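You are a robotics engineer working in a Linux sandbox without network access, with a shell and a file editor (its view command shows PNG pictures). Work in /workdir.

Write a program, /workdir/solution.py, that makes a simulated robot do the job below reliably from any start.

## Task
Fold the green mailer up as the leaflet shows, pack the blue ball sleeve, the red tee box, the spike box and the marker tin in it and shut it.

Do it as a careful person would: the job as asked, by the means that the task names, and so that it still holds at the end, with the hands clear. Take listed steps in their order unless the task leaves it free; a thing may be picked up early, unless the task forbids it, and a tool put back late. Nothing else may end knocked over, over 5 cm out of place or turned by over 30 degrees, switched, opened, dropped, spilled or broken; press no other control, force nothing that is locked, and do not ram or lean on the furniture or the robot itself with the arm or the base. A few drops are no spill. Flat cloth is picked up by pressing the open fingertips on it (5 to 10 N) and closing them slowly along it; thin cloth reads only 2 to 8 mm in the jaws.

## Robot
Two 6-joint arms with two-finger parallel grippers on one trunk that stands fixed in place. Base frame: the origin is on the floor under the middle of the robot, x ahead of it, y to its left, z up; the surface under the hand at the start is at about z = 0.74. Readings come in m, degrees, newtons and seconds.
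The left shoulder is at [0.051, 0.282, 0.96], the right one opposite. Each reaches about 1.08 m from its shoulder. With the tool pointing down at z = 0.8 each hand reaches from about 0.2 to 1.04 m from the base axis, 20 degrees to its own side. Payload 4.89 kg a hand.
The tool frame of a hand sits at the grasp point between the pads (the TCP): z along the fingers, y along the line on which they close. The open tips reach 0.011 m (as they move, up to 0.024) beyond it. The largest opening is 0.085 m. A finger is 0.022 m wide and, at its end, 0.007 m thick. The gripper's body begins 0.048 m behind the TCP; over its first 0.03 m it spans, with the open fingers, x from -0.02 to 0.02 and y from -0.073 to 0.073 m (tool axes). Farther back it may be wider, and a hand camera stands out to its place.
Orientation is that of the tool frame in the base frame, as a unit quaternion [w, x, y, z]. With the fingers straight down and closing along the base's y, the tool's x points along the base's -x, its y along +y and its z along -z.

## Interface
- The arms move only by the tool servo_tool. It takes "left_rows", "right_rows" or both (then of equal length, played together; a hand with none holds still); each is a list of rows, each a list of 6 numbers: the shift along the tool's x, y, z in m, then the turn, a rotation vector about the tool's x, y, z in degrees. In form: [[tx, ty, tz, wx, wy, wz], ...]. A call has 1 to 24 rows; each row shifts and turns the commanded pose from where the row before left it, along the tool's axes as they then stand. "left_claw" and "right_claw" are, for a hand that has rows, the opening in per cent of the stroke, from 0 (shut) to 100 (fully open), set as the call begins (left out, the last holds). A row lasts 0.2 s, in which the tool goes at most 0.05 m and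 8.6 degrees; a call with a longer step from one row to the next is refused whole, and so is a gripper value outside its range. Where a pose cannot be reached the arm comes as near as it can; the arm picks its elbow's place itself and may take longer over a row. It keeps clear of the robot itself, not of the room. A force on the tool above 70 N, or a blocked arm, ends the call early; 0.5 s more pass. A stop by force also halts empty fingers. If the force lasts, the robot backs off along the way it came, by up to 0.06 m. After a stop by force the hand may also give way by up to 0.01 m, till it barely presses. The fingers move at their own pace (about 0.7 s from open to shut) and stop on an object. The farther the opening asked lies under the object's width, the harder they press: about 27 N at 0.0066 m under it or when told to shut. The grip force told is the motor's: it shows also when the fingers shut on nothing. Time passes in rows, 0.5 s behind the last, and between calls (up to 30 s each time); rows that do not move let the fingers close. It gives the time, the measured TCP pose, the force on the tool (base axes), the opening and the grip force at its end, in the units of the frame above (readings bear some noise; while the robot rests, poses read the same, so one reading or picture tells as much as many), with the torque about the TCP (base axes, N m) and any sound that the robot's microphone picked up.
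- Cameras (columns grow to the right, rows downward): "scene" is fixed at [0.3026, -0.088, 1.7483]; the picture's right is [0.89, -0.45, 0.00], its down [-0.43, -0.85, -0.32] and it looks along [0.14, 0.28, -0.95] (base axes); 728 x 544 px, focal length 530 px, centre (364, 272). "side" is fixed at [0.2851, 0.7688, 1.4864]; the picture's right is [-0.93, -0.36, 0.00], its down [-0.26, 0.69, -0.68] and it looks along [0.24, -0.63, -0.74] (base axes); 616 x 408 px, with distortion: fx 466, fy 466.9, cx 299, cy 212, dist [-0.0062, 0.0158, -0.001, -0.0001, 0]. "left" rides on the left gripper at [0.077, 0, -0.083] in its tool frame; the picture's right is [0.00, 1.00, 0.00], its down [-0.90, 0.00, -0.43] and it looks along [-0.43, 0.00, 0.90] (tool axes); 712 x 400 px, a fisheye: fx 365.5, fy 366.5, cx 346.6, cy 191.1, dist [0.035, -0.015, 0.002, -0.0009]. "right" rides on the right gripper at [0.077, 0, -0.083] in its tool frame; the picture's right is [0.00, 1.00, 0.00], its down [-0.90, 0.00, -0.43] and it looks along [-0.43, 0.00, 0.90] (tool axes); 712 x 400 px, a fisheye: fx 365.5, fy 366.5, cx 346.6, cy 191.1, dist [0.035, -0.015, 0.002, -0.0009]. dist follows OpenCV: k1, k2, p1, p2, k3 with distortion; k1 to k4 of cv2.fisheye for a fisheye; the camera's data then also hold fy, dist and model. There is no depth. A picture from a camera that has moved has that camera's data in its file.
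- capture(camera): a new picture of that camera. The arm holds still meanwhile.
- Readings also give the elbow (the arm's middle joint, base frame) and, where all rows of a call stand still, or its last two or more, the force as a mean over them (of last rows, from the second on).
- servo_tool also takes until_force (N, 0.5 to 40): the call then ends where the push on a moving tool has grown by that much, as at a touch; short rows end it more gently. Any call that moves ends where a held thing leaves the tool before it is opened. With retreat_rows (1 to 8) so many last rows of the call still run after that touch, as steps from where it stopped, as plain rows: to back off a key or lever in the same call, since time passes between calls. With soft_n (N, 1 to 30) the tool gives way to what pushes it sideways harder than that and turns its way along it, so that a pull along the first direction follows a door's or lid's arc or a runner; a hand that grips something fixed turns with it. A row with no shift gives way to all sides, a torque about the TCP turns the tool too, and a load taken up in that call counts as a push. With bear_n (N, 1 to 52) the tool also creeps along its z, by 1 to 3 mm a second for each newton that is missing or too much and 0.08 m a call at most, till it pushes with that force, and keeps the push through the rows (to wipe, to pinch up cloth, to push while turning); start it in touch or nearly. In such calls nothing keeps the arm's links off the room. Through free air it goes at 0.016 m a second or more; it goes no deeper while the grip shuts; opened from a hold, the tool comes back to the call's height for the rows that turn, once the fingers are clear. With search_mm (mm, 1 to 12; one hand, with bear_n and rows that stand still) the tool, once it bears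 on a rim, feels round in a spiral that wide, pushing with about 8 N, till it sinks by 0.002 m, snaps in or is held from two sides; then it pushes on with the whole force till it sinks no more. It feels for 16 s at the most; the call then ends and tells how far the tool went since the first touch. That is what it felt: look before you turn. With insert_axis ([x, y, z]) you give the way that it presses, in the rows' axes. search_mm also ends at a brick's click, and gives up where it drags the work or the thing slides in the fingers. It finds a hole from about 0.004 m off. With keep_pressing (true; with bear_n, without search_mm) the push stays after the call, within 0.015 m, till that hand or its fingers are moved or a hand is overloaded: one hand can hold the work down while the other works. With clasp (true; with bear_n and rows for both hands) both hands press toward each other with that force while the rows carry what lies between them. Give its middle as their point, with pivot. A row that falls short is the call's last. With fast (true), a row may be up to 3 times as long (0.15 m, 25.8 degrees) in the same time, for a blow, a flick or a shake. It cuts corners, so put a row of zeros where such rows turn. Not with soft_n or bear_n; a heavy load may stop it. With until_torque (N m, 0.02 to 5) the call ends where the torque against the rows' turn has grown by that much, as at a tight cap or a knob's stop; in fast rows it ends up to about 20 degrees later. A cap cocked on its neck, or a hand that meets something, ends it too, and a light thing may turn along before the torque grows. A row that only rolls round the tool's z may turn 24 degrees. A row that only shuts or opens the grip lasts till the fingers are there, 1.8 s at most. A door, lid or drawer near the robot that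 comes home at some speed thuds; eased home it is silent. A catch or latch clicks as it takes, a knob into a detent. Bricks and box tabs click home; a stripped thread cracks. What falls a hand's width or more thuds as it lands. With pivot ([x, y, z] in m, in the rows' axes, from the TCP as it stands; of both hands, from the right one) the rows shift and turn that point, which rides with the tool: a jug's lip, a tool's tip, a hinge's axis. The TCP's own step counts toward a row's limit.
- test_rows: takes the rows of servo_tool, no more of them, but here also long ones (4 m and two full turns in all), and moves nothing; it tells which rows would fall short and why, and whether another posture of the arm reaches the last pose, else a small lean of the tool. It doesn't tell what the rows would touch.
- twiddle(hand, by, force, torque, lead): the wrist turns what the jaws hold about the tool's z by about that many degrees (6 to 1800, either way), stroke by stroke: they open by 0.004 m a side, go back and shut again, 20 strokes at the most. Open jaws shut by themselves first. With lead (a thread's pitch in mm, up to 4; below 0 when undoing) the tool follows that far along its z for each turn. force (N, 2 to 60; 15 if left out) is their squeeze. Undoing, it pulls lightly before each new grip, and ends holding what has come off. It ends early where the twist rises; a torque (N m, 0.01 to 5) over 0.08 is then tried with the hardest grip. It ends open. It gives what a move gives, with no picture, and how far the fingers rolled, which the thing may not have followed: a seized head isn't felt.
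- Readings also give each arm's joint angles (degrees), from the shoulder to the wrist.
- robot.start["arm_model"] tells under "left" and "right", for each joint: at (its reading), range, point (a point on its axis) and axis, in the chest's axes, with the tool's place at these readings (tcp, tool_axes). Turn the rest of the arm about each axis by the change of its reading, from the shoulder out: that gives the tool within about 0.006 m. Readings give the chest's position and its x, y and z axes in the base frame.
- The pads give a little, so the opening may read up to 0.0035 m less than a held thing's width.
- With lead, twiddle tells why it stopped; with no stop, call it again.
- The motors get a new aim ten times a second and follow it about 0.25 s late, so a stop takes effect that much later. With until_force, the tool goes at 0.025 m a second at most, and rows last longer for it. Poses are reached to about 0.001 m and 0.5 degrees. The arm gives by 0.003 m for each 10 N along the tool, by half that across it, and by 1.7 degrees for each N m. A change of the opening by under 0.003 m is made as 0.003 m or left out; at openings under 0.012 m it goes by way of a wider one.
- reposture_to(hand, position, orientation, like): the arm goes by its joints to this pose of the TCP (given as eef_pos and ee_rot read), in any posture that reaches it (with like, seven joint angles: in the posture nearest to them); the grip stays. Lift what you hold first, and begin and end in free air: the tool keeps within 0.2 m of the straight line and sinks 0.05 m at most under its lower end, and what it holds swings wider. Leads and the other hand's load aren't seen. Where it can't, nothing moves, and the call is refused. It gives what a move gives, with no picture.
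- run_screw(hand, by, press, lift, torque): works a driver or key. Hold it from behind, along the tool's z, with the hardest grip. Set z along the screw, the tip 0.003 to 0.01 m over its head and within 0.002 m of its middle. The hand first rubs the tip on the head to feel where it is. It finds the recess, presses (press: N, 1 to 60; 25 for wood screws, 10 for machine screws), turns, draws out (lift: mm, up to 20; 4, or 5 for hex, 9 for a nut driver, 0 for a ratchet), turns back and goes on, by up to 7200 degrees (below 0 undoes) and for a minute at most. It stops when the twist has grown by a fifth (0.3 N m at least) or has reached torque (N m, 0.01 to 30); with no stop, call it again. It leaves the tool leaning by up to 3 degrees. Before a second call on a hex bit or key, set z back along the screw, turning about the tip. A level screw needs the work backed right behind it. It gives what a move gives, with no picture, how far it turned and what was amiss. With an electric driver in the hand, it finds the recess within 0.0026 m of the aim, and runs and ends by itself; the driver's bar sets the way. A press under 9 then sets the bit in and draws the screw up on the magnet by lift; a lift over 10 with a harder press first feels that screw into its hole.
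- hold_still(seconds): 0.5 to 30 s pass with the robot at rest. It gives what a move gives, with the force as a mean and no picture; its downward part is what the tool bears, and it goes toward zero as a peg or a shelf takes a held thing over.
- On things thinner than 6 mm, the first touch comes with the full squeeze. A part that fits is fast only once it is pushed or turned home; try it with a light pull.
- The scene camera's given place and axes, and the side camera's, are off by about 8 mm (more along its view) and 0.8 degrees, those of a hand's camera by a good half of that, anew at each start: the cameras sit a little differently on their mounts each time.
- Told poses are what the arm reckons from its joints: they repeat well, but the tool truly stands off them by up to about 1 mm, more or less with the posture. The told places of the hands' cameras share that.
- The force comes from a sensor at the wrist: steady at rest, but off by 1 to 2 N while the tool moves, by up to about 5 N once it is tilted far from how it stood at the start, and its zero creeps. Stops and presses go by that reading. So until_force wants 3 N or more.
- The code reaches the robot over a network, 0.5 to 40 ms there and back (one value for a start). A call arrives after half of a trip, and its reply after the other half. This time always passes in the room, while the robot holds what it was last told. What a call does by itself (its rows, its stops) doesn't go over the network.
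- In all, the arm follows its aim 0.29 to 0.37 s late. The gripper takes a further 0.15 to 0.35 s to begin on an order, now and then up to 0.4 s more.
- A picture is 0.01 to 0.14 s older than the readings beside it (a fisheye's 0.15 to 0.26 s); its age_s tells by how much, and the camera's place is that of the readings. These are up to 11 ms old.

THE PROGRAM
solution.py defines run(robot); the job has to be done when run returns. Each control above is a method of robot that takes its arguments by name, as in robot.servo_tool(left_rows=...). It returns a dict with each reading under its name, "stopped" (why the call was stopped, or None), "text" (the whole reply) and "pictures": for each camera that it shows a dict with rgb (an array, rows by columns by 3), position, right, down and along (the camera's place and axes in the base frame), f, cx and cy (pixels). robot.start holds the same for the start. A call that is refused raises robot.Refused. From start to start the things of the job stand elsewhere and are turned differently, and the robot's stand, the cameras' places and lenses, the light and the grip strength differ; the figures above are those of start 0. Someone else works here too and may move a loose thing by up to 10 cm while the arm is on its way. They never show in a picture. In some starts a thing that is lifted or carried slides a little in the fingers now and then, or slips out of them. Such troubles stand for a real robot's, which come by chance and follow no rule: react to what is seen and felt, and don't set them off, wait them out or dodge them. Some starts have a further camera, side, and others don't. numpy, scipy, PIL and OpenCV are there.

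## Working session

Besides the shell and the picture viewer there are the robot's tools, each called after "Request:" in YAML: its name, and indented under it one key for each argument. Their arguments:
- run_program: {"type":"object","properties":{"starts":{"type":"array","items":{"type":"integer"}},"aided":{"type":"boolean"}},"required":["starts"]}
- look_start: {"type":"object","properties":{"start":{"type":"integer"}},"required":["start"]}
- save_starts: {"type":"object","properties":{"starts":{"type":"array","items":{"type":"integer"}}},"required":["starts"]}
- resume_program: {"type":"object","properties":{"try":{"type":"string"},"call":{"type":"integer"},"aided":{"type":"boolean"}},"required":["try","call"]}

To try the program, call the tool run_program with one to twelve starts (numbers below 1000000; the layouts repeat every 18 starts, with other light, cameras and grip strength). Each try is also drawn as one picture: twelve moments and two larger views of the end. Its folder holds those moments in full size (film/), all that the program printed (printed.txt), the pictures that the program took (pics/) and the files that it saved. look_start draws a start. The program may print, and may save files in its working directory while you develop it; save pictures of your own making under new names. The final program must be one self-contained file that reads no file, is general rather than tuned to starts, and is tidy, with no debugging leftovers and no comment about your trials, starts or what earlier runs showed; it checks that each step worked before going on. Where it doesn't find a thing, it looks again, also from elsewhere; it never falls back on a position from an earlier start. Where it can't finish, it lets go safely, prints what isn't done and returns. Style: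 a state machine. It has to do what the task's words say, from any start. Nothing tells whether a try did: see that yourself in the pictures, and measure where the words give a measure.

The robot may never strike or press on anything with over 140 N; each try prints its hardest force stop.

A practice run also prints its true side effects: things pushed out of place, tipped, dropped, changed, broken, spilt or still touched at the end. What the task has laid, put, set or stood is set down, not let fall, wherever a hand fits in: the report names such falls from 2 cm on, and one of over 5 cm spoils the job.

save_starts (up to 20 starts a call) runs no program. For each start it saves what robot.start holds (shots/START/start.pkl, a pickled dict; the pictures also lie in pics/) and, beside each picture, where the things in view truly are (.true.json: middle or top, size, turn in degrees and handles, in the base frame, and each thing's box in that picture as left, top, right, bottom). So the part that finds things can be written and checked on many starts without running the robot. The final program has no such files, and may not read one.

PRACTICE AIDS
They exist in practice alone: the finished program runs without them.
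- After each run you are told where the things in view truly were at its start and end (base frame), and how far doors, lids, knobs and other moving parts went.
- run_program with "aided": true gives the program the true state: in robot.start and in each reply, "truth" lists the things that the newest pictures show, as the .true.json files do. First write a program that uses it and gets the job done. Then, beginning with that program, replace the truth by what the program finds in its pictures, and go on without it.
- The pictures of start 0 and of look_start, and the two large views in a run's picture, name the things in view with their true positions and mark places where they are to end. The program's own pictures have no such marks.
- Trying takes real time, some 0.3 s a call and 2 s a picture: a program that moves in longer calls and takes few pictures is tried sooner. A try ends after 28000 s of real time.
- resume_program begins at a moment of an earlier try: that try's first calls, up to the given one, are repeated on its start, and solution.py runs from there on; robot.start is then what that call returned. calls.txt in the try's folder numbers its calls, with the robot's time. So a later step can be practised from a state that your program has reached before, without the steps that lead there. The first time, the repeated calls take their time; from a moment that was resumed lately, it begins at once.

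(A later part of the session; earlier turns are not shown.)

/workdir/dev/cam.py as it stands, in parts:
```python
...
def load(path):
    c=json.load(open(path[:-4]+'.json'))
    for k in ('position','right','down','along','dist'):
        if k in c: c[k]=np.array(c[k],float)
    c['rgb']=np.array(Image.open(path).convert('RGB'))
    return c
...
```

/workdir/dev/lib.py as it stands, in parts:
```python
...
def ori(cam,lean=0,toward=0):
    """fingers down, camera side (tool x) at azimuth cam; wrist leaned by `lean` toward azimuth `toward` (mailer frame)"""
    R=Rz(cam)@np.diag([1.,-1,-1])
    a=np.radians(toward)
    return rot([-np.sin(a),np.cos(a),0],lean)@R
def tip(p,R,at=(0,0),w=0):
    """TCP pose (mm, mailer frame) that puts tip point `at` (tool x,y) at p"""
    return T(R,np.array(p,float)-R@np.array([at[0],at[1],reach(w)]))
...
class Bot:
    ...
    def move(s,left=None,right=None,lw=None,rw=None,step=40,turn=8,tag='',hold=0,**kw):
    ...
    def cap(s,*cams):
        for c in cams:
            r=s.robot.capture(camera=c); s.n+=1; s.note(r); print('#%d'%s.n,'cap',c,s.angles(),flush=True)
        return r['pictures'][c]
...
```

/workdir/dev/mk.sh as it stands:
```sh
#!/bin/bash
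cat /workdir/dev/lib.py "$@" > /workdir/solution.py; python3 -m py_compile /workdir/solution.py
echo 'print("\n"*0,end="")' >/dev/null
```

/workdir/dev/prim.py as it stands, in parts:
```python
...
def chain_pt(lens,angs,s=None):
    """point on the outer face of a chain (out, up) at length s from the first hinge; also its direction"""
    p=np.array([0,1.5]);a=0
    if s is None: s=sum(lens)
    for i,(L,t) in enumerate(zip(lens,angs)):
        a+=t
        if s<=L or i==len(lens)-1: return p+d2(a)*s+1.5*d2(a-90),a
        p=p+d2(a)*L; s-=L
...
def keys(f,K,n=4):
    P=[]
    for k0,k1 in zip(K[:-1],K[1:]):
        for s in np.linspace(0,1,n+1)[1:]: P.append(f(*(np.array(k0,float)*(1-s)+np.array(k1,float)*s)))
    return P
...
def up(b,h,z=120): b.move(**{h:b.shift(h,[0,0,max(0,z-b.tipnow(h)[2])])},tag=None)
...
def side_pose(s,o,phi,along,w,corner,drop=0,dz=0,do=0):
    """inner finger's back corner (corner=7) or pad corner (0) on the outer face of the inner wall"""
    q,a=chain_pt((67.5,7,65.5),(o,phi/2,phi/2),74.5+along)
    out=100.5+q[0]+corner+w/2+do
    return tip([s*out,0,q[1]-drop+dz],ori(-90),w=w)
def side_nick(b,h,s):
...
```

View /workdir/v/leaf.png

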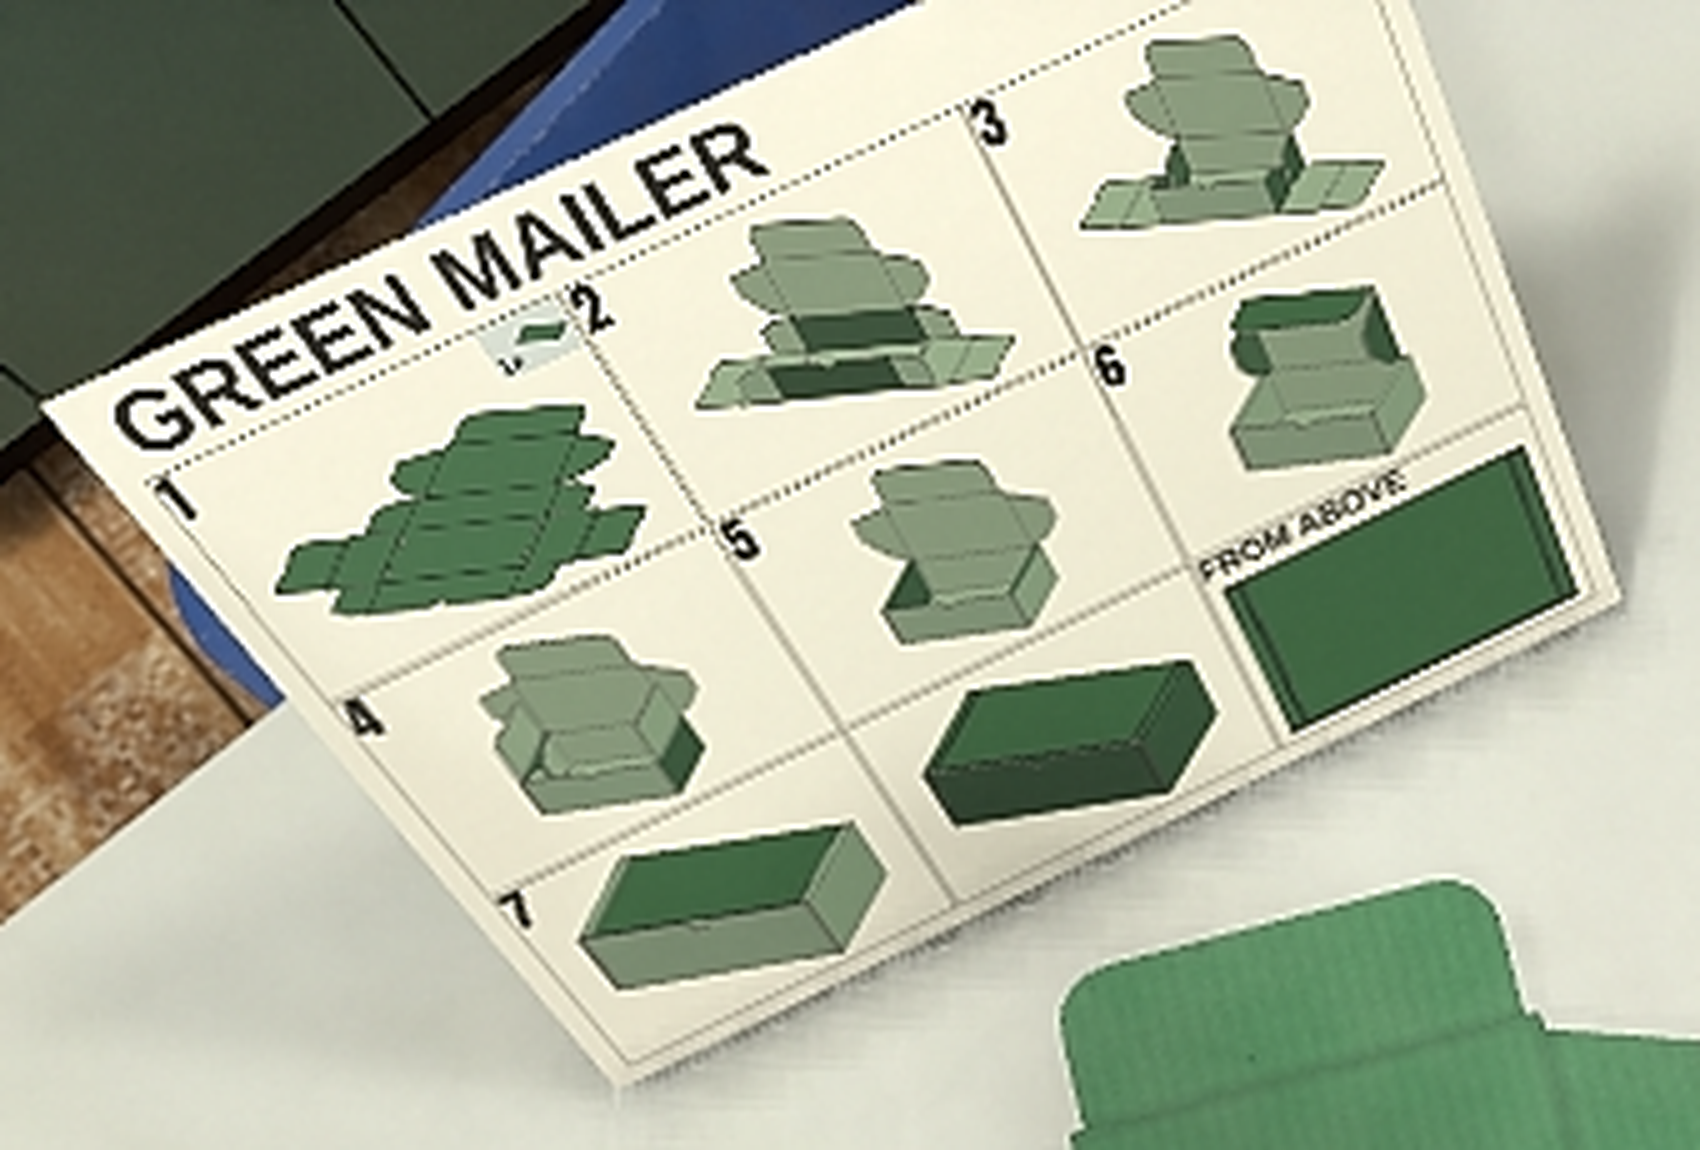

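View /workdir/v/blank.png

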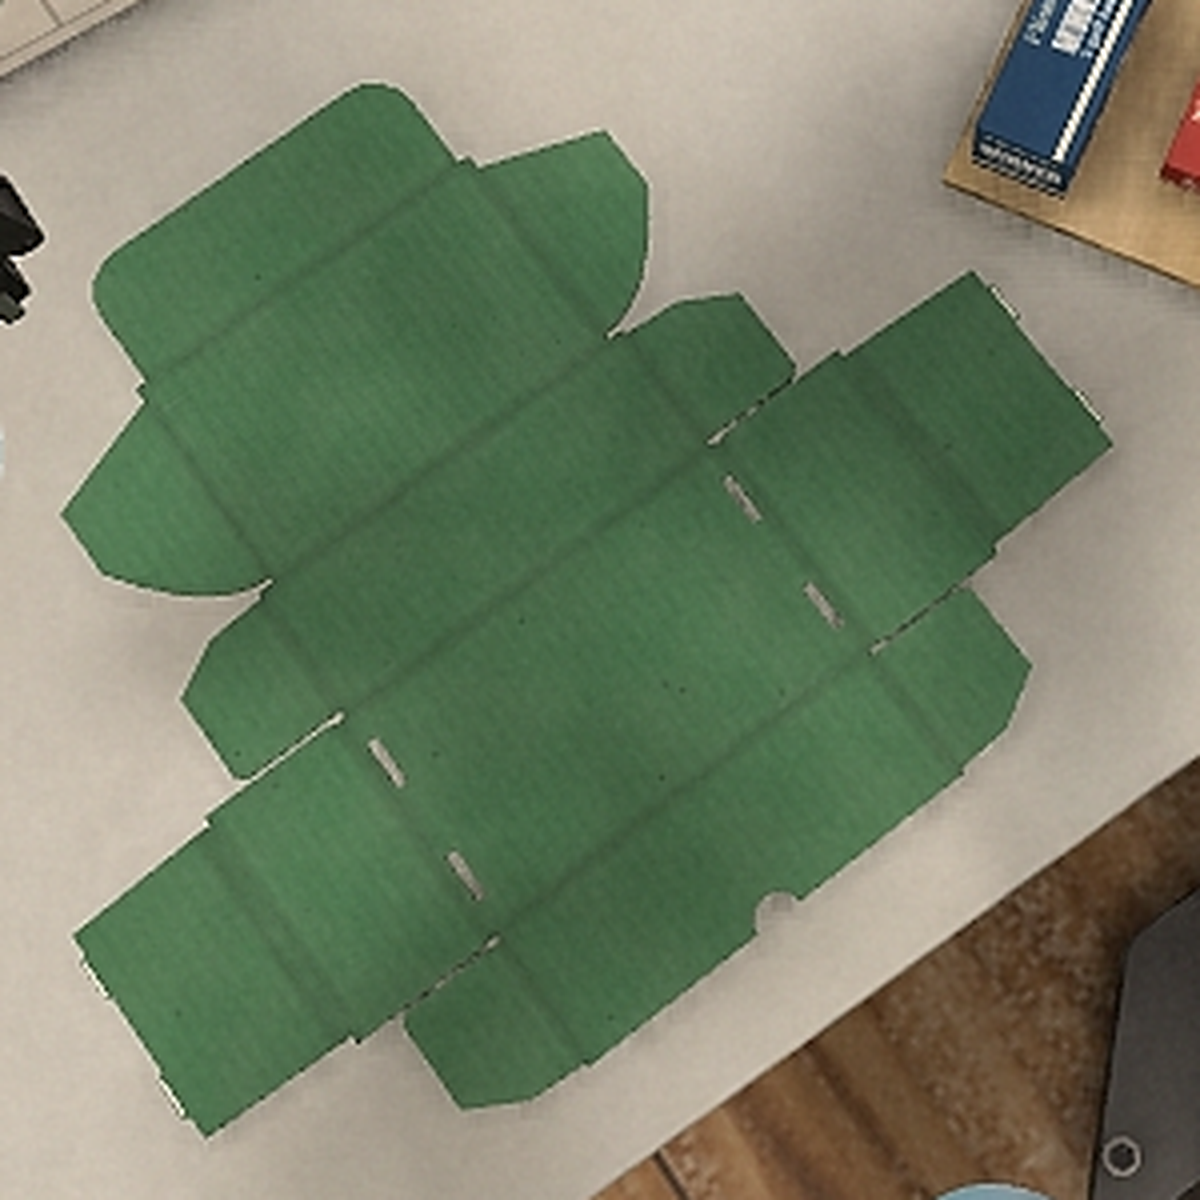

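```bash
cd /workdir; cat runs/018_start4/printed.txt; ls runs/018_start4 runs/018_start4/pics; python3 -c "
import json
t=json.load(open('shots/4/pics/000_scene.true.json'))
for x in (t if isinstance(t,list) else t.get('things',t)): print(x)
" | cut -c1-420
```

```text
#3 go t209 L [-257.5   -0.2  111.4] F[1.1 0.8 0.3] w0 R [ 51.4   0.3 109.2] F[ 0.1  0.2 -0.1] w0 B=72 F=75 eBR=88 eFR=91 | 0 0 1 y0 t0
#5 press t212 R [51.4  0.8  3.8] F[ 3.4 -2.8 17. ] w0 | 0 0 1 y0 t0
#7 edge t216 L [-251.1   -0.3    1.7] F[-5.7  0.4  0.4] w0 | -1 0 1 y0 t0
#8 lift t220 L [-214.9   -0.    61.1] F[-5.4 -3.   9.5] w0 eBL=89 tL=5 iL=59 | 0 0 1 y0 t0
#9 free t221 L [-262.2   -0.8   66.4] F[ 1.3 -0.1  0.9] w0 tL=-0 iL=26 | 0 0 1 y0 t0
#10 at t225 L [-285.9   -0.4    9.8] F[ 0.3 -0.   0.5] w70 | 0 0 1 y0 t0
#11 s1 t228 L [-210.8   -0.4   73.2] F[-0.9 -0.5  0.6] w70 eFL=91 oL=19 tL=13 iL=69 | 0 0 1 y0 t0
#12 s2 t230 L [-166.7   -0.7   90.8] F[ 0.1 -0.5  0.7] w70 oL=45 iL=72 | 0 0 1 y0 t0
#13 s3 t232 L [-108.1   -0.    75.4] F[-0.1  0.7  1.9] w71 oL=80 iL=88 | 0 0 1 y0 t0
#14 cap side | 0 0 1 y0 t0
#15 s4 t234 L [-96.   -0.5  51.3] F[ 0.9 -0.4  2.5] w71 oL=89 tL=10 iL=112 | -1 0 1 y0 t0
#16 cap side | -1 0 1 y0 t0
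#17 sq60 t235 L [-92.   -0.1  45.6] F[0.9 1.  2.1] w60 eFL=89 tL=9 iL=120 | -1 0 1 y0 t0
#18 sq50 t236 L [-87.1  -0.5  42.7] F[0.9 0.2 1.2] w50 iL=122 | -1 0 1 y0 t0
#19 sq42 t238 L [-84.1  -0.1  38.8] F[1.7 0.5 3.4] w42 tL=12 | -1 0 1 y0 t0
#20 sq34 t239 L [-85.9   0.2  34. ] F[ 7.6 -1.   6.8] w37 tL=22 iL=120 | -2 1 1 y0 t0
#21 sq26 t241 L [-87.8   0.5  31.1] F[12.6 -1.5 14.1] w34 tL=31 iL=116 | -2 1 1 y0 t0
#22 sq19 t243 L [-90.8   0.2  29.3] F[13.8 -0.8 17. ] w32 tL=35 | -4 1 1 y0 t0
#23 sq13 t244 L [-93.    0.4  28.5] F[18.  -2.  18.9] w31 tL=37 iL=114 | -6 1 1 y0 t0
#24 shut t247 L [-93.5   0.7  28. ] F[13.3 -3.8 19.4] w30 B=74 tL=39 | -6 1 1 y0 t0
#25 cap side | -6 1 1 y0 t0
#26 open t249 L [-92.2   0.7  29. ] F[7.5 1.2 3.3] w33 F=76 tL=36 | -6 1 1 y0 t0
#28 cap side tL=19 iL=72 | -7 1 1 y0 t0
#29 cap scene | -7 1 1 y0 t0
#30 cap left | -7 1 1 y0 t0
runs/018_start4:
calls.txt
film
film.png
pics
printed.txt
solution.py

runs/018_start4/pics:
093_right.json
093_right.png
109_side.json
109_side.png
111_side.json
111_side.png
121_side.json
121_side.png
124_side.json
124_side.png
125_scene.json
125_scene.png
126_left.json
126_left.png
{'name': 'green mailer', 'centre': [0.429, 0.252, 0.741], 'size': [0.201, 0.113, 0.003], 'yaw': -90.0, 'tilt': 0, 'foot_top_z': [0.74, 0.743], 'box': [237, 300, 342, 408]}
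{'name': 'blue ball sleeve', 'centre': [0.549, -0.045, 0.772], 'size': [0.135, 0.046, 0.046], 'yaw': -19.0, 'tilt': 0, 'foot_top_z': [0.749, 0.795], 'box': [376, 178, 413, 259]}
{'name': 'green mailer inside', 'top': [0.433, 0.252, 0.743], 'size': [0.157, 0.086], 'yaw': -90.0}
{'name': 'red tee box', 'centre': [0.524, -0.119, 0.76], 'size': [0.082, 0.04, 0.022], 'yaw': -19.0, 'tilt': 0, 'foot_top_z': [0.749, 0.771], 'box': [421, 190, 451, 238]}
{'name': 'spike box', 'centre': [0.457, -0.178, 0.762], 'size': [0.056, 0.04, 0.026], 'yaw': -19.0, 'tilt': 0, 'foot_top_z': [0.749, 0.775], 'box': [467, 214, 496, 249]}
{'name': 'marker tin', 'centre': [0.543, -0.207, 0.759], 'size': [0.048, 0.048, 0.02], 'yaw': -19.0, 'tilt': 0, 'foot_top_z': [0.749, 0.769], 'box': [459, 170, 487, 198]}
{'name': 'prize goods board', 'centre': [0.524, -0.119, 0.744], 'size': [0.16, 0.22, 0.009], 'yaw': -19.0, 'tilt': 0, 'foot_top_z': [0.74, 0.749], 'box': [370, 166, 501, 267]}
{'name': 'green mailer back wall', 'centre': [0.519, 0.252, 0.741], 'moves': 'turns', 'axis': [0.0, -1.0, 0.0], 'pivot': [0.486, 0.252, 0.741], 'now': -0.0, 'shut_open': [90.0, 0.0], 'box': [250, 269, 312, 321]}
{'name': 'green mailer right back ear', 'centre': [0.518, 0.13, 0.741], 'handles': [[0.514, 0.11, 0.741]], 'moves': 'turns', 'axis': [-1.0, 0.0, 0.0], 'pivot': [0.52, 0.155, 0.741], 'now': 0.0, 'shut_open': [90.0, 0.0], 'box': [297, 264, 336, 299]}
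{'name': 'green mailer lid', 'centre': [0.608, 0.253, 0.741], 'moves': 'turns', 'axis': [0.0, -1.0, 0.0], 'pivot': [0.553, 0.253, 0.741], 'now': -0.0, 'shut_open': [90.0, 0.0], 'box': [247, 219, 292, 292]}
{'name': 'green mailer right lid wing', 'centre': [0.608, 0.138, 0.741], 'handles': [[0.619, 0.113, 0.741]], 'moves': 'turns', 'axis': [-1.0, 0.0, 0.0], 'pivot': [0.606, 0.163, 0.741], 'now': 0.0, 'shut_open': [90.0, 0.0], 'box': [268, 218, 309, 269]}
{'name': 'green mailer right outer wall', 'centre': [0.43, 0.118, 0.741], 'moves': 'turns', 'axis': [-1.0, 0.0, 0.0], 'pivot': [0.429, 0.151, 0.741], 'now': -0.0, 'shut_open': [90.0, 0.0], 'box': [314, 283, 376, 355]}
{'name': 'green mailer right wall top', 'centre': [0.43, 0.081, 0.741], 'moves': 'turns', 'axis': [-1.0, 0.0, 0.0], 'pivot': [0.43, 0.084, 0.741], 'now': 0.0, 'shut_open': [90.0, 0.0], 'box': [348, 283, 377, 337]}
{'name': 'green mailer left back ear', 'centre': [0.517, 0.375, 0.741], 'handles': [[0.513, 0.394, 0.741]], 'moves': 'turns', 'axis': [1.0, 0.0, 0.0], 'pivot': [0.519, 0.35, 0.741], 'now': 0.0, 'shut_open': [90.0, 0.0]}
{'name': 'green mailer tuck flap', 'centre': [0.692, 0.253, 0.741], 'handles': [[0.714, 0.253, 0.741]], 'moves': 'turns', 'axis': [0.0, -1.0, 0.0], 'pivot': [0.662, 0.253, 0.741], 'now': -0.0, 'shut_open': [90.0, 0.0], 'box': [224, 196, 264, 229]}
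{'name': 'green mailer right inner wall', 'centre': [0.43, 0.044, 0.741], 'handles': [[0.43, 0.019, 0.741]], 'moves': 'turns', 'axis': [-1.0, 0.0, 0.0], 'pivot': [0.43, 0.077, 0.741], 'now': 0.0, 'shut_open': [90.0, 0.0], 'box': [351, 268, 408, 335]}
```

View /workdir/v/top.png

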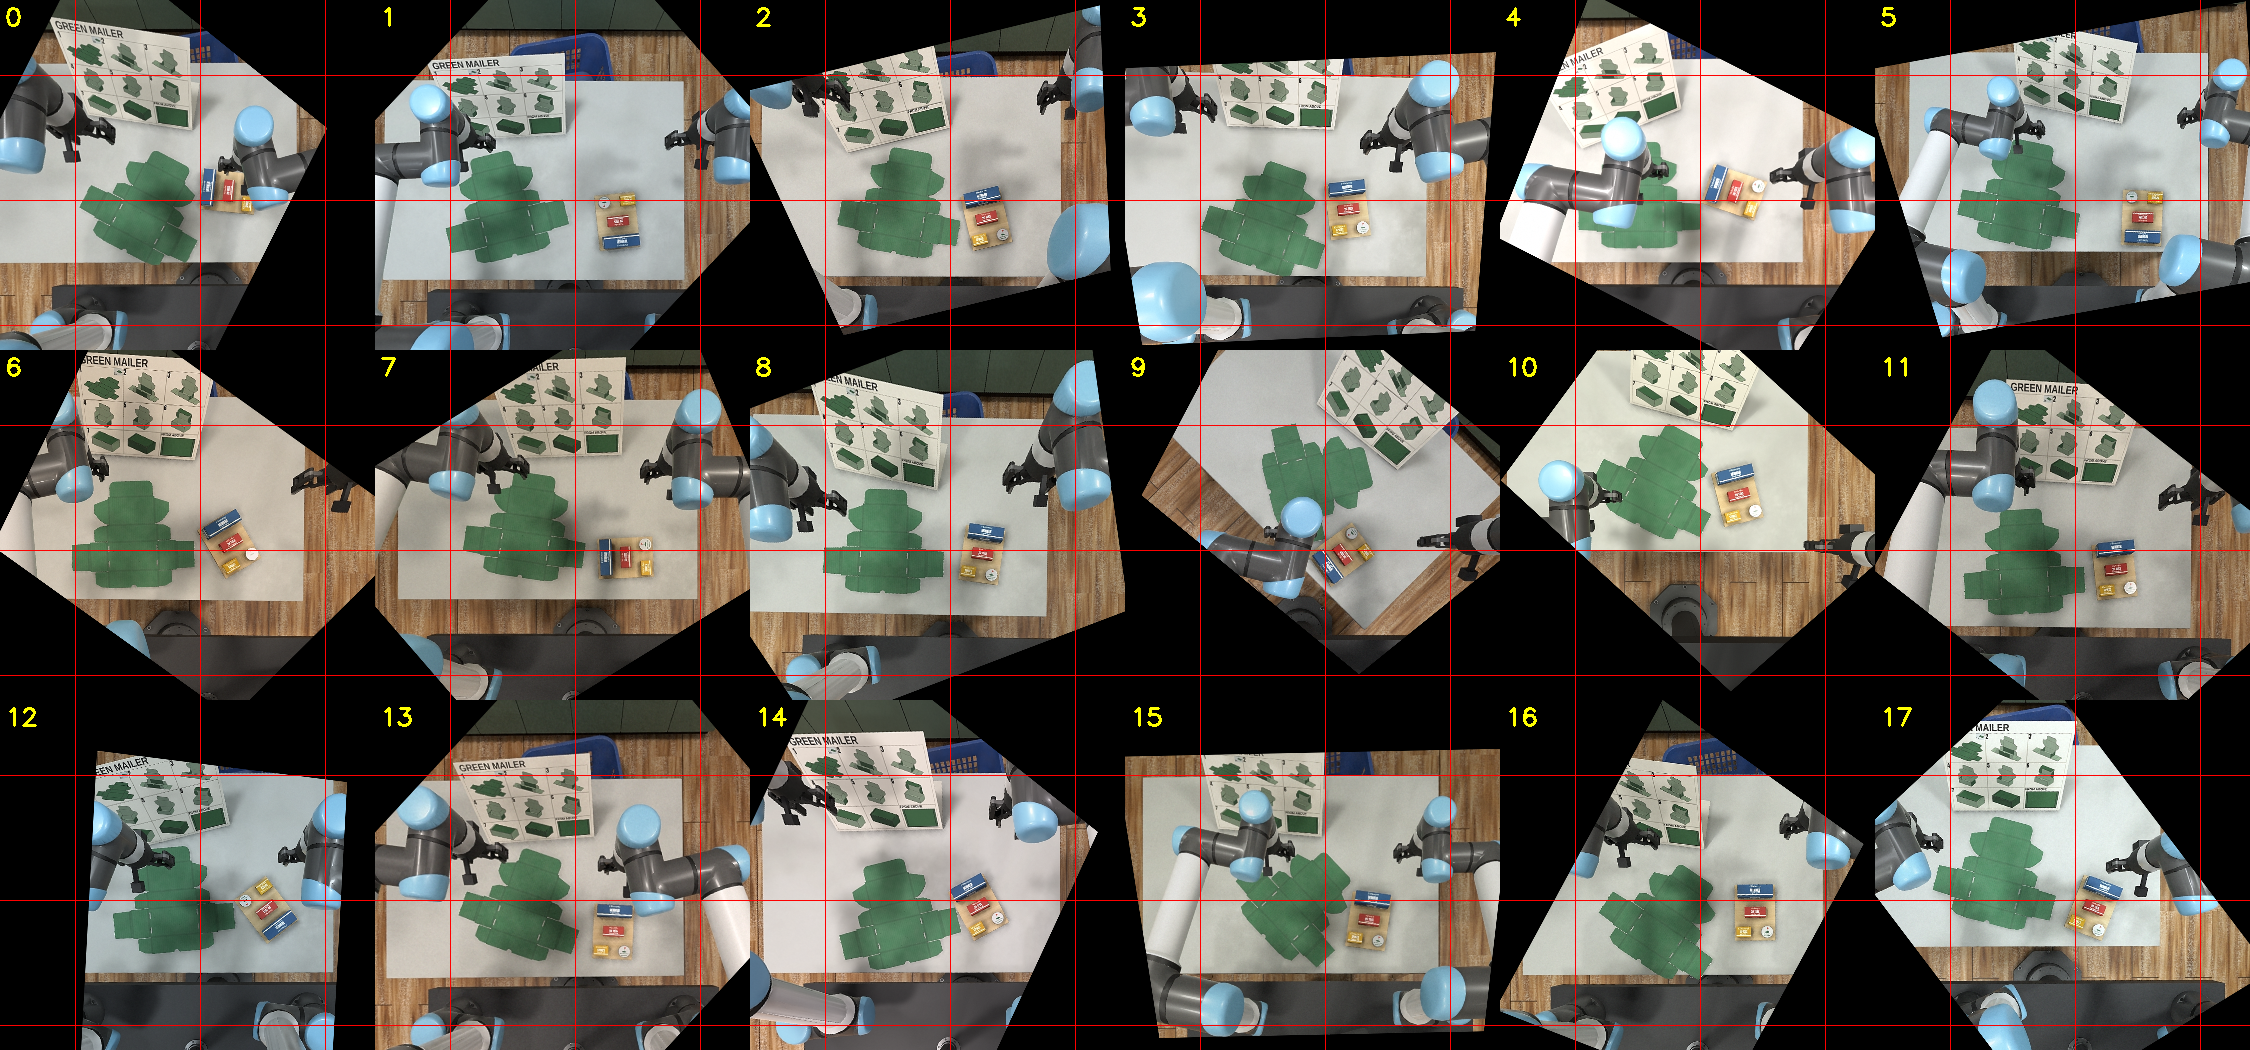

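```bash
cd /workdir/dev; cat > e8.py <<'EOF'
def SP(s,o,t,i,r,w,dz=0):
    q,a=chain_pt((67.5,7,65.5),(o,t,i),74.5+r)
    corner=7*np.clip((190-a)/20,0,1)
    return tip([s*(100.5+q[0]+corner+w/2),0,q[1]+dz],ori(-90),w=w)
def roll2(b,h,s,w=70):
    S=lambda *a,**k:side_pose(s,*a,**k)
    A=S(0,18,65.5,w,7,drop=12,do=6); Z=A.copy(); Z[2,3]+=70
    b.move(**{h:[Z,A],h[0]+'w':w},tag='at')
    f=lambda o,phi,drop:S(o,phi,65.5,w,7,drop=drop,do=-1.0)
    b.move(**{h:keys(f,[(0,20,14),(0,35,22),(3,52,23),(11,64,23),(20,70,23)],3)},hold=1,tag='s1')
    f=lambda o,t,i,r:SP(s,o,t,i,r,w)
    K=[(20,10,60,42),(45,10,58,38),(65,6,52,26),(80,3,45,14),(90,2,42,10),(94,15,46,10),(94,35,48,10),(94,55,50,10),(93,75,50,10),(92,88,50,14),(92,88,52,28),(91,88,55,42)]
    for k0,k1 in zip(K[:-1],K[1:]):
        b.move(**{h:keys(f,[k0,k1],3)},hold=1,tag=str(k1))
    b.cap('side')
    for ww,ui,z in ((50,70,34),(34,77,30),(22,84,27),(13,90,25)):
        b.move(**{h:tip([s*(ui+ww/2),0,z],ori(-90),w=ww),h[0]+'w':ww},hold=2,step=5,tag='sq%d'%ww)
    b.move(**{h:tip([s*97.5,0,24],ori(-90),w=10),h[0]+'w':5},hold=4,tag='shut')
    b.cap('side')
    b.move(**{h[0]+'w':30},hold=4,tag='open')
    up(b,h,100)
def run(robot):
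    b=Bot(robot); b.watch=['oL','tL','iL']
    side_nick(b,'left',-1)
    roll2(b,'left',-1)
    b.cap('side','scene','left')
EOF
./mk.sh model.py prim.py e8.py
```

```text
(no output)
```

Request:
resume_program:
  try: "015_start4"
  call: 68
  aided: true

```text
start 4: the program ran to its end; ended at 259 s after 34 calls; force stops 0; side effects: prize box is still touched; prize box left inner is still touched; picture: runs/019_start4/film.png
truly, at the start (base frame, m): green mailer middle [0.429, 0.252, 0.741], turned -90.0 degrees; blue ball sleeve middle [0.549, -0.045, 0.772], turned -19.0 degrees; green mailer inside top [0.433, 0.252, 0.743], turned -90.0 degrees; red tee box middle [0.524, -0.119, 0.76], turned -19.0 degrees; spike box middle [0.457, -0.178, 0.762], turned -19.0 degrees; marker tin middle [0.543, -0.207, 0.759], turned -19.0 degrees; prize goods board middle [0.524, -0.119, 0.744], turned -19.0 degrees; green mailer back wall middle [0.519, 0.252, 0.741], turned to -0.0 degrees (shut 90.0, open 0.0); green mailer right back ear middle [0.518, 0.13, 0.741], turned to 0.0 degrees (shut 90.0, open 0.0); green mailer lid middle [0.608, 0.253, 0.741], turned to -0.0 degrees (shut 90.0, open 0.0); green mailer right lid wing middle [0.608, 0.138, 0.741], turned to 0.0 degrees (shut 90.0, open 0.0); green mailer right outer wall middle [0.43, 0.118, 0.741], turned to -0.0 degrees (shut 90.0, open 0.0); green mailer right wall top middle [0.43, 0.081, 0.741], turned to 0.0 degrees (shut 90.0, open 0.0); green mailer left back ear middle [0.517, 0.375, 0.741], turned to 0.0 degrees (shut 90.0, open 0.0); green mailer tuck flap middle [0.692, 0.253, 0.741], turned to -0.0 degrees (shut 90.0, open 0.0); green mailer right inner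 wall middle [0.43, 0.044, 0.741], turned to 0.0 degrees (shut 90.0, open 0.0)
truly, at the end (base frame, m): green mailer middle [0.432, 0.253, 0.741], turned -89.0 degrees; blue ball sleeve middle [0.549, -0.045, 0.772], turned -19.0 degrees; green mailer inside top [0.436, 0.253, 0.743], turned -89.0 degrees; red tee box middle [0.524, -0.119, 0.76], turned -19.0 degrees; spike box middle [0.457, -0.178, 0.762], turned -19.0 degrees; marker tin middle [0.543, -0.207, 0.759], turned -19.0 degrees; green mailer left inner wall middle [0.431, 0.345, 0.825], turned to 79.4 degrees (shut 90.0, open 0.0); green mailer left wall top middle [0.43, 0.375, 0.809], turned to 4.4 degrees (shut 90.0, open 0.0); green mailer right front ear middle [0.394, 0.155, 0.779], turned to 90.8 degrees (shut 90.0, open 0.0); green mailer right back ear middle [0.476, 0.156, 0.779], turned to 88.5 degrees (shut 90.0, open 0.0); green mailer left outer wall middle [0.43, 0.364, 0.774], turned to 72.3 degrees (shut 90.0, open 0.0); green mailer right outer wall middle [0.435, 0.118, 0.742], turned to 0.1 degrees (shut 90.0, open 0.0); green mailer front wall middle [0.367, 0.252, 0.774], turned to 74.7 degrees (shut 90.0, open 0.0); green mailer left front ear middle [0.39, 0.349, 0.779], turned to 91.0 degrees (shut 90.0, open 0.0); green mailer left back ear middle [0.472, 0.351, 0.779], turned to 89.5 degrees (shut 90.0, open 0.0); green mailer back wall middle [0.499, 0.254, 0.774], turned to 73.4 degrees (shut 90.0, open 0.0)
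truly, parts that move: green mailer back wall turns from 90 (shut) to 0 (open) degrees: -0 at the start, -0 to 73.5 on the way, 73.4 at the end; green mailer right back ear turns from 90 (shut) to 0 (open) degrees: 0 at the start, 0 to 88.5 on the way, 88.5 at the end; green mailer lid turns from 90 (shut) to 0 (open) degrees: -0 at the start, -0 to 0.8 on the way, 0.8 at the end; green mailer right lid wing turns from 90 (shut) to 0 (open) degrees: 0 at the start, 0 to 0.1 on the way, 0.1 at the end; green mailer right outer wall turns from 90 (shut) to 0 (open) degrees: -0 at the start, -0 to 0.1 on the way, 0.1 at the end; green mailer right wall top turns from 90 (shut) to 0 (open) degrees: 0 at the start, -0.5 to 0 on the way, -0.5 at the end; green mailer left back ear turns from 90 (shut) to 0 (open) degrees: 0 at the start, 0 to 105.4 on the way, 89.5 at the end; green mailer tuck flap turns from 90 (shut) to 0 (open) degrees: -0 at the start, -0.7 to -0 on the way, -0.7 at the end
#3 go t209 L [-257.4   -0.5  111.3] F[0.8 0.4 0.4] w0 R [ 52.1   0.  109.1] F[ 0.2  0.2 -0.7] w0 B=72 F=75 eBR=88 eFR=91 oL? | 0 0 1 y0 t0
#5 press t212 R [51.7  0.2  3.6] F[ 3.6 -2.7 17.2] w0 oL? tL? | 0 0 1 y0 t0
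#7 edge t216 L [-251.3   -0.2    1.7] F[-6.2  0.5  0.2] w0 | 0 0 1 y0 t0
#8 lift t220 L [-214.9    0.    61. ] F[-6.4 -1.6 10.9] w0 eBL=89 tL=5 iL=59 | 0 0 1 y0 t0
#9 free t221 L [-261.9   -0.9   66.5] F[ 1.2 -0.2  1. ] w0 oL? tL=-0 iL=26 | 0 0 1 y0 t0
#10 at t225 L [-285.8   -0.4    9.3] F[ 0.5 -0.3  0.6] w70 oL? | 0 0 1 y0 t0
#11 s1 t228 L [-210.7   -0.7   73. ] F[-0.3 -0.4  0.5] w70 eFL=91 oL=19 tL=13 iL=68 | 0 0 1 y0 t0
#12 (45, 10, 58, 38) t229 L [-181.5   -0.3   90.8] F[0.3 0.5 0.3] w70 oL=37 | -1 0 1 y0 t0
#13 (65, 6, 52, 26) t231 L [-160.7   -0.4   91.8] F[0.5 1.2 1.1] w70 oL=47 iL=74 | -1 0 1 y0 t0
#14 (80, 3, 45, 14) t232 L [-148.     0.1   87.2] F[0.1 1.4 0.9] w70 oL=52 iL=83 | -1 0 1 y0 t0
#15 (90, 2, 42, 10) t234 L [-136.7   -0.6   84.8] F[-0.7  0.9  2.2] w70 oL=58 iL=87 | -1 0 1 y0 t0
#16 (94, 15, 46, 10) t235 L [-127.3   -0.1   80.7] F[ 0.3 -0.   1. ] w70 oL=64 iL=91 | -1 0 1 y0 t0
#17 (94, 35, 48, 10) t236 L [-120.9   -0.2   76.2] F[0.  0.7 1.5] w70 oL=67 iL=95 | -1 0 1 y0 t0
#18 (94, 55, 50, 10) t238 L [-114.6    0.    72.3] F[0.4 0.3 5.2] w71 oL=71 iL=98 | -1 0 1 y0 t0
#19 (93, 75, 50, 10) t239 L [-115.    -0.1   70.9] F[ 5.4 -0.7 13.4] w74 eBL=81 oL=68 tL=10 iL=100 | -1 0 1 y0 t0
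#20 (92, 88, 50, 14) t241 L [-114.8    0.3   63.2] F[5.1 1.2 7.5] w75 | -1 0 1 y0 t0
#21 (92, 88, 52, 28) t242 L [-107.5    0.1   50.9] F[2.1 1.4 5.3] w76 oL=65 | -1 0 1 y0 t0
#22 (91, 88, 55, 42) t244 L [-100.9    0.5   40.7] F[1.6 1.  8.5] w75 eBL=84 oL=67 | -1 0 1 y0 t0
#23 cap side | -1 0 1 y0 t0
#24 sq50 t245 L [-95.4   0.7  39.1] F[ 0.6 -1.3  5.8] w64 eBL=100 oL=75 | -1 0 1 y0 t0
#25 sq34 t246 L [-94.8   0.9  36.8] F[-0.5  0.1  7. ] w59 eBL=105 oL=78 | -1 0 1 y0 t0
#26 sq22 t248 L [-95.3   0.8  34.8] F[0.1 2.  7.4] w60 tL=8 | -1 0 1 y0 t0
#27 sq13 t249 L [-96.3   0.6  32.4] F[1.5 0.2 8.1] w60 eBL=102 | -1 0 1 y0 t0
#28 shut t250 L [-96.7   0.6  32.3] F[ 3.4 -0.3  8.6] w60 oL=76 | -1 0 1 y0 t0
#29 cap side | -1 0 1 y0 t0
#30 open t258 L [-96.1   0.7  33.8] F[1.7 1.5 2.4] w59 iL=102 | -1 0 1 y0 t0
#32 cap side eBL=90 oL=72 tL=4 iL=79 | -1 0 1 y0 t0
#33 cap scene | -1 0 1 y0 t0
#34 cap left | -1 0 1 y0 t0
```

```bash
cd /workdir; cat runs/016_start4/printed.txt | cut -c1-200; echo; cat runs/017_start4/printed.txt | cut -c1-200; cat dev/e6.py; cat runs/015_start4/printed.txt | cut -c1-200
```

```text
#1 go t204 L [-194.2   -2.    73.5] F[ 1.2  0.5 -0.8] w0 R [150.6 -22.4 119.9] F[ 0.3  0.4 -0.9] w0 eBL=89 eBR=88 eFL=91 eFR=91 | 0 0 1 y0 t0 stopped in row 3 (left hand): the held thing left the tool
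#3 press t208 R [ 0.3 -7.9  2.7] F[ 3.4 -2.1 12.3] w0 B=72 F=75 eBL=89 eBR=88 eFL=91 eFR=91 | 0 0 1 y0 t0
#6 edge t213 L [-247.6    0.3    3.9] F[-8.6 -0.5  4.3] w0 B=72 F=75 eBL=89 eBR=88 eFL=91 eFR=91 | 3 1 1 y0 t0
#7 lift t215 L [-242.5    0.4   28.1] F[-10.1  -2.2   3.7] w0 B=72 F=75 eBL=89 eBR=88 eFL=91 eFR=91 tL=10 iL=11 | 3 1 1 y0 t0
#8 free t216 L [-255.3   -0.3   29.2] F[ 1.  -0.2  0.9] w0 B=72 F=75 eBL=89 eBR=88 eFL=91 eFR=91 | 3 1 1 y0 t0
#10 edge t219 L [-247.4    0.     1.8] F[-4.9 -0.3  3.3] w0 B=72 F=75 eBL=89 eBR=88 eFL=91 eFR=91 | 3 1 1 y0 t0
#11 lift t222 L [-222.7    0.2   53.1] F[-6.4  0.   6.6] w0 B=72 F=75 eBL=89 eBR=88 eFL=91 eFR=91 tL=11 iL=42 | 3 1 1 y0 t0
#12 free t223 L [-256.4   -0.3   59.2] F[ 0.5 -0.5  0.9] w0 B=72 F=75 eBL=89 eBR=88 eFL=91 eFR=91 iL=16 | 3 1 1 y0 t0
#16 press t232 R [195.6   1.    4.7] F[ 5.  -1.4 18.5] w83 eBL=89 eBR=88 eFR=91 iL=16 | 3 1 2 y0 t0
#17 at t235 L [-271.3    0.4   10.2] F[ 0.4 -0.   0.7] w50 eBL=89 eBR=88 eFR=91 iL=12 | 0 0 2 y0 t0
#18 s1 t238 L [-189.8   -0.4   95. ] F[0.3 0.2 0.4] w50 eBL=89 eBR=88 eFR=91 iL=16 | 0 0 2 y0 t0
#19 s2 t240 L [-84.2  -0.5  94.5] F[ 0.7 -0.2  0.2] w50 eBL=89 eBR=88 eFL=91 eFR=91 | 0 0 2 y0 t0
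#20 cap side eBL=89 eBR=88 eFL=91 eFR=91 | 0 0 2 y0 t0
#21 s3 t242 L [-77.   -0.1  75.9] F[0.8 0.4 0.9] w50 F=75 eBL=89 eBR=88 eFL=91 eFR=91 | 0 0 2 y0 t0
#22 s4 t243 L [-78.9  -0.7  46.2] F[1.1 1.  0.1] w50 B=72 F=75 eBL=89 eBR=88 eFL=91 eFR=91 | 0 0 2 y0 t0
#23 cap side B=72 F=75 eBL=89 eBR=88 eFL=91 eFR=91 | 0 0 2 y0 t0
#24 sq42 t245 L [-83.1   0.1  31.2] F[ 1.4 -1.1 -0.1] w42 F=75 eBL=89 eBR=88 eFL=91 eFR=91 | 0 0 2 y0 t0
#25 sq34 t246 L [-87.5  -0.4  26.5] F[ 1.1  0.4 -0.7] w34 F=75 eBL=89 eBR=88 eFL=91 eFR=91 | 0 0 2 y0 t0
#26 sq26 t248 L [-91.5   0.   23.1] F[ 1.   0.1 -0.3] w26 F=75 eBL=89 eBR=88 eFL=91 eFR=91 | 0 0 2 y0 t0
#27 sq19 t250 L [-94.9   0.2  22.2] F[1.3 0.5 0.1] w19 F=75 eBL=89 eBR=88 eFL=91 eFR=91 | 0 0 2 y0 t0
#28 sq13 t251 L [-98.    0.3  21.4] F[0.8 0.4 0.2] w13 eBL=89 eBR=88 eFL=91 eFR=91 iL=16 | 0 0 2 y0 t0
#29 shut t252 L [-96.9  -0.5  21.5] F[1.  0.1 0. ] w5 eBL=89 eBR=88 eFL=91 eFR=91 iL=16 | 0 0 2 y0 t0
#30 cap side eBL=89 eBR=88 eFL=91 eFR=91 iL=16 | 0 0 2 y0 t0
#31 open t254 L [-96.9  -0.7  21.6] F[ 1.2 -0.4  0. ] w30 eBL=89 eBR=88 eFL=91 eFR=91 iL=16 | 0 0 2 y0 t0
#33 cap side eBL=89 eBR=88 eFL=91 eFR=91 | 0 0 2 y0 t0
#34 cap scene eBL=89 eBR=88 eFL=91 eFR=91 | 0 0 2 y0 t0
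#35 cap left eBL=89 eBR=88 eFL=91 eFR=91 | 0 0 2 y0 t0

#3 go t208 L [-257.7   -0.9  111.7] F[ 0.3 -0.3  0.6] w0 R [ -0.4  -8.1 109.2] F[ 0.3  0.7 -0.5] w0 B=72 F=75 eBL=89 eBR=88 eFL=91 eFR=91 | 0 0 1 y0 t0
#5 press t211 R [ 0.3 -8.2  2.8] F[ 4.6 -2.8 16.8] w0 | 0 0 1 y0 t0
#7 edge t214 L [-251.    -0.4    1.9] F[-6.7 -0.2  0.7] w0 | 0 0 1 y0 t0
#8 lift t219 L [-207.9   -0.1   64. ] F[-5.3 -2.6 10.4] w0 tL=4 iL=68 | 0 0 1 y0 t0
#9 wait t224 | 0 0 1 y0 t0
#10 free t225 L [-261.3   -0.9   70.5] F[ 1.1 -0.   0.5] w0 tL=0 iL=37 | 0 0 1 y0 t0
#14 press t234 R [195.    0.9   4.6] F[-0.1 -1.  18.5] w82 | 0 0 2 y0 t0
#15 at t237 L [-275.7   -0.4    7.2] F[1.1 0.5 0.5] w50 | 0 0 2 y0 t0
#16 s1 t240 L [-190.7   -0.4   94.1] F[-0.6  0.   0.3] w50 oL=13 oR=6 tL=11 iL=78 | 0 0 13 y0 t6
#17 s2 t243 L [-83.1   0.2  94.5] F[ 1. -0.  0.] w50 oL=0 oR=-0 | -1 0 2 y0 t0
#18 cap side | -1 0 2 y0 t0
#19 s3 t244 L [-75.5   0.2  75.4] F[0.3 0.5 1.5] w50 | -1 0 2 y0 t0
#20 s4 t246 L [-78.6  -0.2  44.6] F[ 0.7  0.2 -0.5] w50 | -1 0 2 y0 t0
#21 cap side | -1 0 2 y0 t0
#22 sq42 t248 L [-83.7  -0.3  31.4] F[1.1 0.6 0.1] w42 tL=-1 | -1 0 2 y0 t0
#23 sq34 t249 L [-87.9  -0.   26. ] F[1.3 0.9 0.2] w34 | -1 0 2 y0 t0
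#24 sq26 t251 L [-91.5  -0.8  22.9] F[ 0.5 -0.2  1. ] w26 iL=45 | -1 0 2 y0 t0
#25 sq19 t252 L [-94.6  -0.3  21.7] F[ 0.9 -0.4 -0.4] w20 | -1 0 2 y0 t0
#26 sq13 t254 L [-98.    0.2  20.6] F[1.1 0.1 0.7] w13 | -1 0 2 y0 t0
#27 shut t255 L [-96.8  -0.5  20.9] F[ 1.3 -0.   0.4] w5 | -1 0 2 y0 t0
#28 cap side | -1 0 2 y0 t0
#29 open t257 L [-96.3   0.1  21.8] F[1.3 0.6 0.5] w30 | -1 0 2 y0 t0
#31 cap side | -1 0 2 y0 t0
#32 cap scene | -1 0 2 y0 t0
#33 cap left | -1 0 2 y0 t0
def run(robot):
    b=Bot(robot)
    H=(28,-53.5); b.M=T(Rz(-90),[429,252,740])
    def FP(a,s,lean): return plane_pose(H,-90,chain_pt([65],[a],s)[0],lean,True)
    b.move(left=b.shift('left',[0,0,0]),tag=None)
    def back(a): b.move(right=keys(FP,[(a,55,5),(70,56,10)],8),hold=1,tag='back')
    def fold(a,a0=70): b.move(right=keys(FP,[(a0,55,10),(a,55,5)],8),hold=2,tag='fold')
    fold(150,134); back(150)
    fold(160); back(160)
    fold(160); back(160)
    fold(168); back(168)
    fold(175); back(175)
#1 go t4 L [ 9.5 44.8 90.2] F[0.7 1.1 0.8] w0 R [  20.  -138.6   83.2] F[-0.3 -1.1  0.2] w0 | 0 0 1 y-0 t0
#3 press t8 L [19.5 45.6  8.7] F[-1.5 -4.7 35.8] w0 | 0 0 1 y-0 t0
#6 edge t12 R [  28.8 -133.2    3.8] F[ -0.7 -11.3   4.3] w0 | 0 1 1 y-0 t0
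#7 lift t13 R [  28.  -122.6   28.7] F[-0.3 -1.2 -0.1] w0 | 0 1 2 y-0 t0
#8 free t14 R [  28.5 -139.5   29.8] F[-0.1 -0.1  0.5] w0 | 0 1 2 y-0 t0
#10 edge t17 R [  28.3 -133.     1.9] F[  0.3 -11.4   3.8] w0 | 0 1 2 y-0 t0
#11 lift t21 R [  28.6 -105.5   55.5] F[  0.4 -10.9   6.5] w0 F=52 | 0 2 1 y1 t0
#12 re t22 R [  28.6 -132.2   12. ] F[-0.1  0.1  0.2] w0 F=22 | 0 2 2 y1 t0
#13 F t26 R [ 27.8 -27.2  36.4] F[-0.7 -4.1  4.4] w0 F=137 eFL=-4 eFR=-4 | 0 3 1 y1 t0
#14 wait t38 F=138 eFL=-5 eFR=-5 | 0 3 1 y1 t0
#15 back t40 R [ 28.5 -86.8  51.7] F[-0.2  1.5 -0.5] w0 F=82 | 0 3 2 y1 t0
#18 go t47 L [-21.  308.6 129.9] F[ 1.  -0.4  0.9] w0 R [ -9.4 161.2 129.5] F[ 0.7  1.2 -1.5] w0 F=82 | -0 0 2 y0 t0
#20 press t50 R [-10.3 160.8   8.8] F[ 4.6 -1.6 19. ] w0 | -0 0 2 y0 t0
#23 edge t54 L [-21.4 304.9   5.3] F[-0.  11.1  0.2] w0 | -0 0 2 y0 t0
#24 lift t56 L [-20.8 294.8  26.5] F[ 0.9 -0.4 -0.4] w0 | -0 0 2 y0 t0
#25 free t57 L [-20.6 310.8  29.3] F[ 1.9 -0.7 -0.5] w0 | -0 0 2 y0 t0
#27 edge t61 L [-21.2 304.6   2.3] F[1.7 9.4 0.4] w0 | -0 0 2 y0 t0
#28 lift t65 L [-21.1 280.5  51.2] F[0.5 8.5 5.4] w0 tuck=54 | -0 0 2 y0 t0
#29 free t66 L [-21.1 311.7  56.6] F[ 1.2 -0.5 -0.1] w0 tuck=23 | -0 0 2 y0 t0
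#30 go t70 L [ 39.1 261.2  80. ] F[0.2 0.6 0.2] w70 R [195.1   1.4 119.2] F[-0.2  0.5 -0.3] w80 tuck=23 | -0 0 2 y0 t0
#32 press t74 R [195.1   1.8   4.4] F[ 4.8 -0.6 21.6] w82 tuck=23 | -0 0 2 y0 t0
#33 down t75 L [ 39.  259.6  10.1] F[0.  0.1 0.5] w70 tuck=23 | -0 0 2 y0 t0
#34 raise t78 L [ 38.6 205.1  38.2] F[0.2 3.2 2.2] w71 tuck=82 | -0 -1 2 y0 t0
#35 pinch t80 L [ 39.  232.2  33.5] F[ 0.3 -2.   3.1] w3 tuck=89 | -0 -1 2 y0 t0
#36 a t83 L [ 39.3 129.9 192.6] F[-0.6  2.  -0.5] w3 lid=10 tuck=25 | -0 -2 2 y0 t0
#37 b t85 L [ 39.3  -2.2 201.4] F[-1.3  0.1  4.7] w3 lid=8 tuck=-19 | -0 -2 2 y0 t0
#38 c t88 L [ 39.4 -93.1 135.2] F[-1.8 -0.3  4.6] w3 F=82 lid=12 tuck=-50 eBR=-3 | -0 -1 2 y0 t0
#39 wait t100 F=82 lid=11 tuck=-50 eBR=-5 | -0 -1 2 y0 t0
#40 d t104 L [ 39.4  78.8 209.7] F[-1.7  0.4  5.3] w3 | -0 -1 2 y0 t0
#41 open t107 L [ 39.4  78.2 212.8] F[ 1.  -0.4  0.5] w50 | -0 -1 2 y0 t0
#42 up t108 L [ 39.5  79.3 271.3] F[ 0.1 -0.5 -0.1] w50 B=80 | -0 -1 2 y0 t0
#43 cap side B=80 | -0 -1 2 y0 t0
#46 ear t118 L [-65.6  34.   28.5] F[ 1.5 -1.2 -0.3] w0 B=71 eBL=150 | -0 -1 1 y0 t0
#47 wait t128 B=71 eBL=150 | -0 -1 2 y0 t0
#48 off t132 L [-149.    21.9  120.1] F[ 0.9  1.2 -0.9] w0 eBL=90 | -0 -1 2 y0 t0
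#50 ear t138 L [-66.1 -31.5  28.5] F[-0.1  1.6 -0.7] w0 F=75 eBL=89 eFL=153 | 0 1 2 y0 t0
#51 wait t149 F=75 eBL=89 eFL=153 | 0 1 2 y0 t0
#52 off t152 L [-151.3  -21.7  119.7] F[ 1.4  0.2 -0.5] w0 eBL=89 eFL=91 | 0 1 2 y0 t0
#56 press t160 L [-196.     1.     4.5] F[ 6.1 -0.9 24.1] w83 eBL=89 eFL=91 | 0 1 2 y0 t0
#59 ear t169 R [65.8 33.2 29. ] F[ 1.7  0.7 -1.6] w0 B=73 eBL=89 eBR=149 eFL=91 | -0 0 2 y0 t0
#60 wait t179 B=72 eBL=89 eBR=149 eFL=91 | -0 0 2 y0 t0
#61 off t183 R [148.6  20.7 120.4] F[ 0.4  0.5 -2.4] w0 eBL=89 eBR=88 eFL=91 | -0 0 2 y0 t0
#63 ear t189 R [ 66.3 -31.3  29.3] F[ 1.3  0.4 -1.1] w0 F=75 eBL=89 eBR=88 eFL=91 eFR=153 | 0 1 2 y0 t0
#64 wait t200 F=75 eBL=89 eBR=88 eFL=91 eFR=153 | 0 1 2 y0 t0
#65 off t203 R [151.3 -21.6 120. ] F[ 0.4  0.4 -1.5] w0 eBL=89 eBR=88 eFL=91 eFR=91 | 0 1 2 y0 t0
#66 cap side eBL=89 eBR=88 eFL=91 eFR=91 | 0 1 2 y0 t0
#67 cap scene eBL=89 eBR=88 eFL=91 eFR=91 | 0 1 2 y0 t0
#68 cap right eBL=89 eBR=88 eFL=91 eFR=91 | 0 1 2 y0 t0
  drift left [1.5 1.2 7.3] 0.41 [ -32.    15.4    0.   144.2  154.5   81.6 -121.2]
  drift right [-0.1 -0.7  0.1] 0.27 [ 36.7  21.4   0.  111.4 144.8  74.1  -4. ]
```

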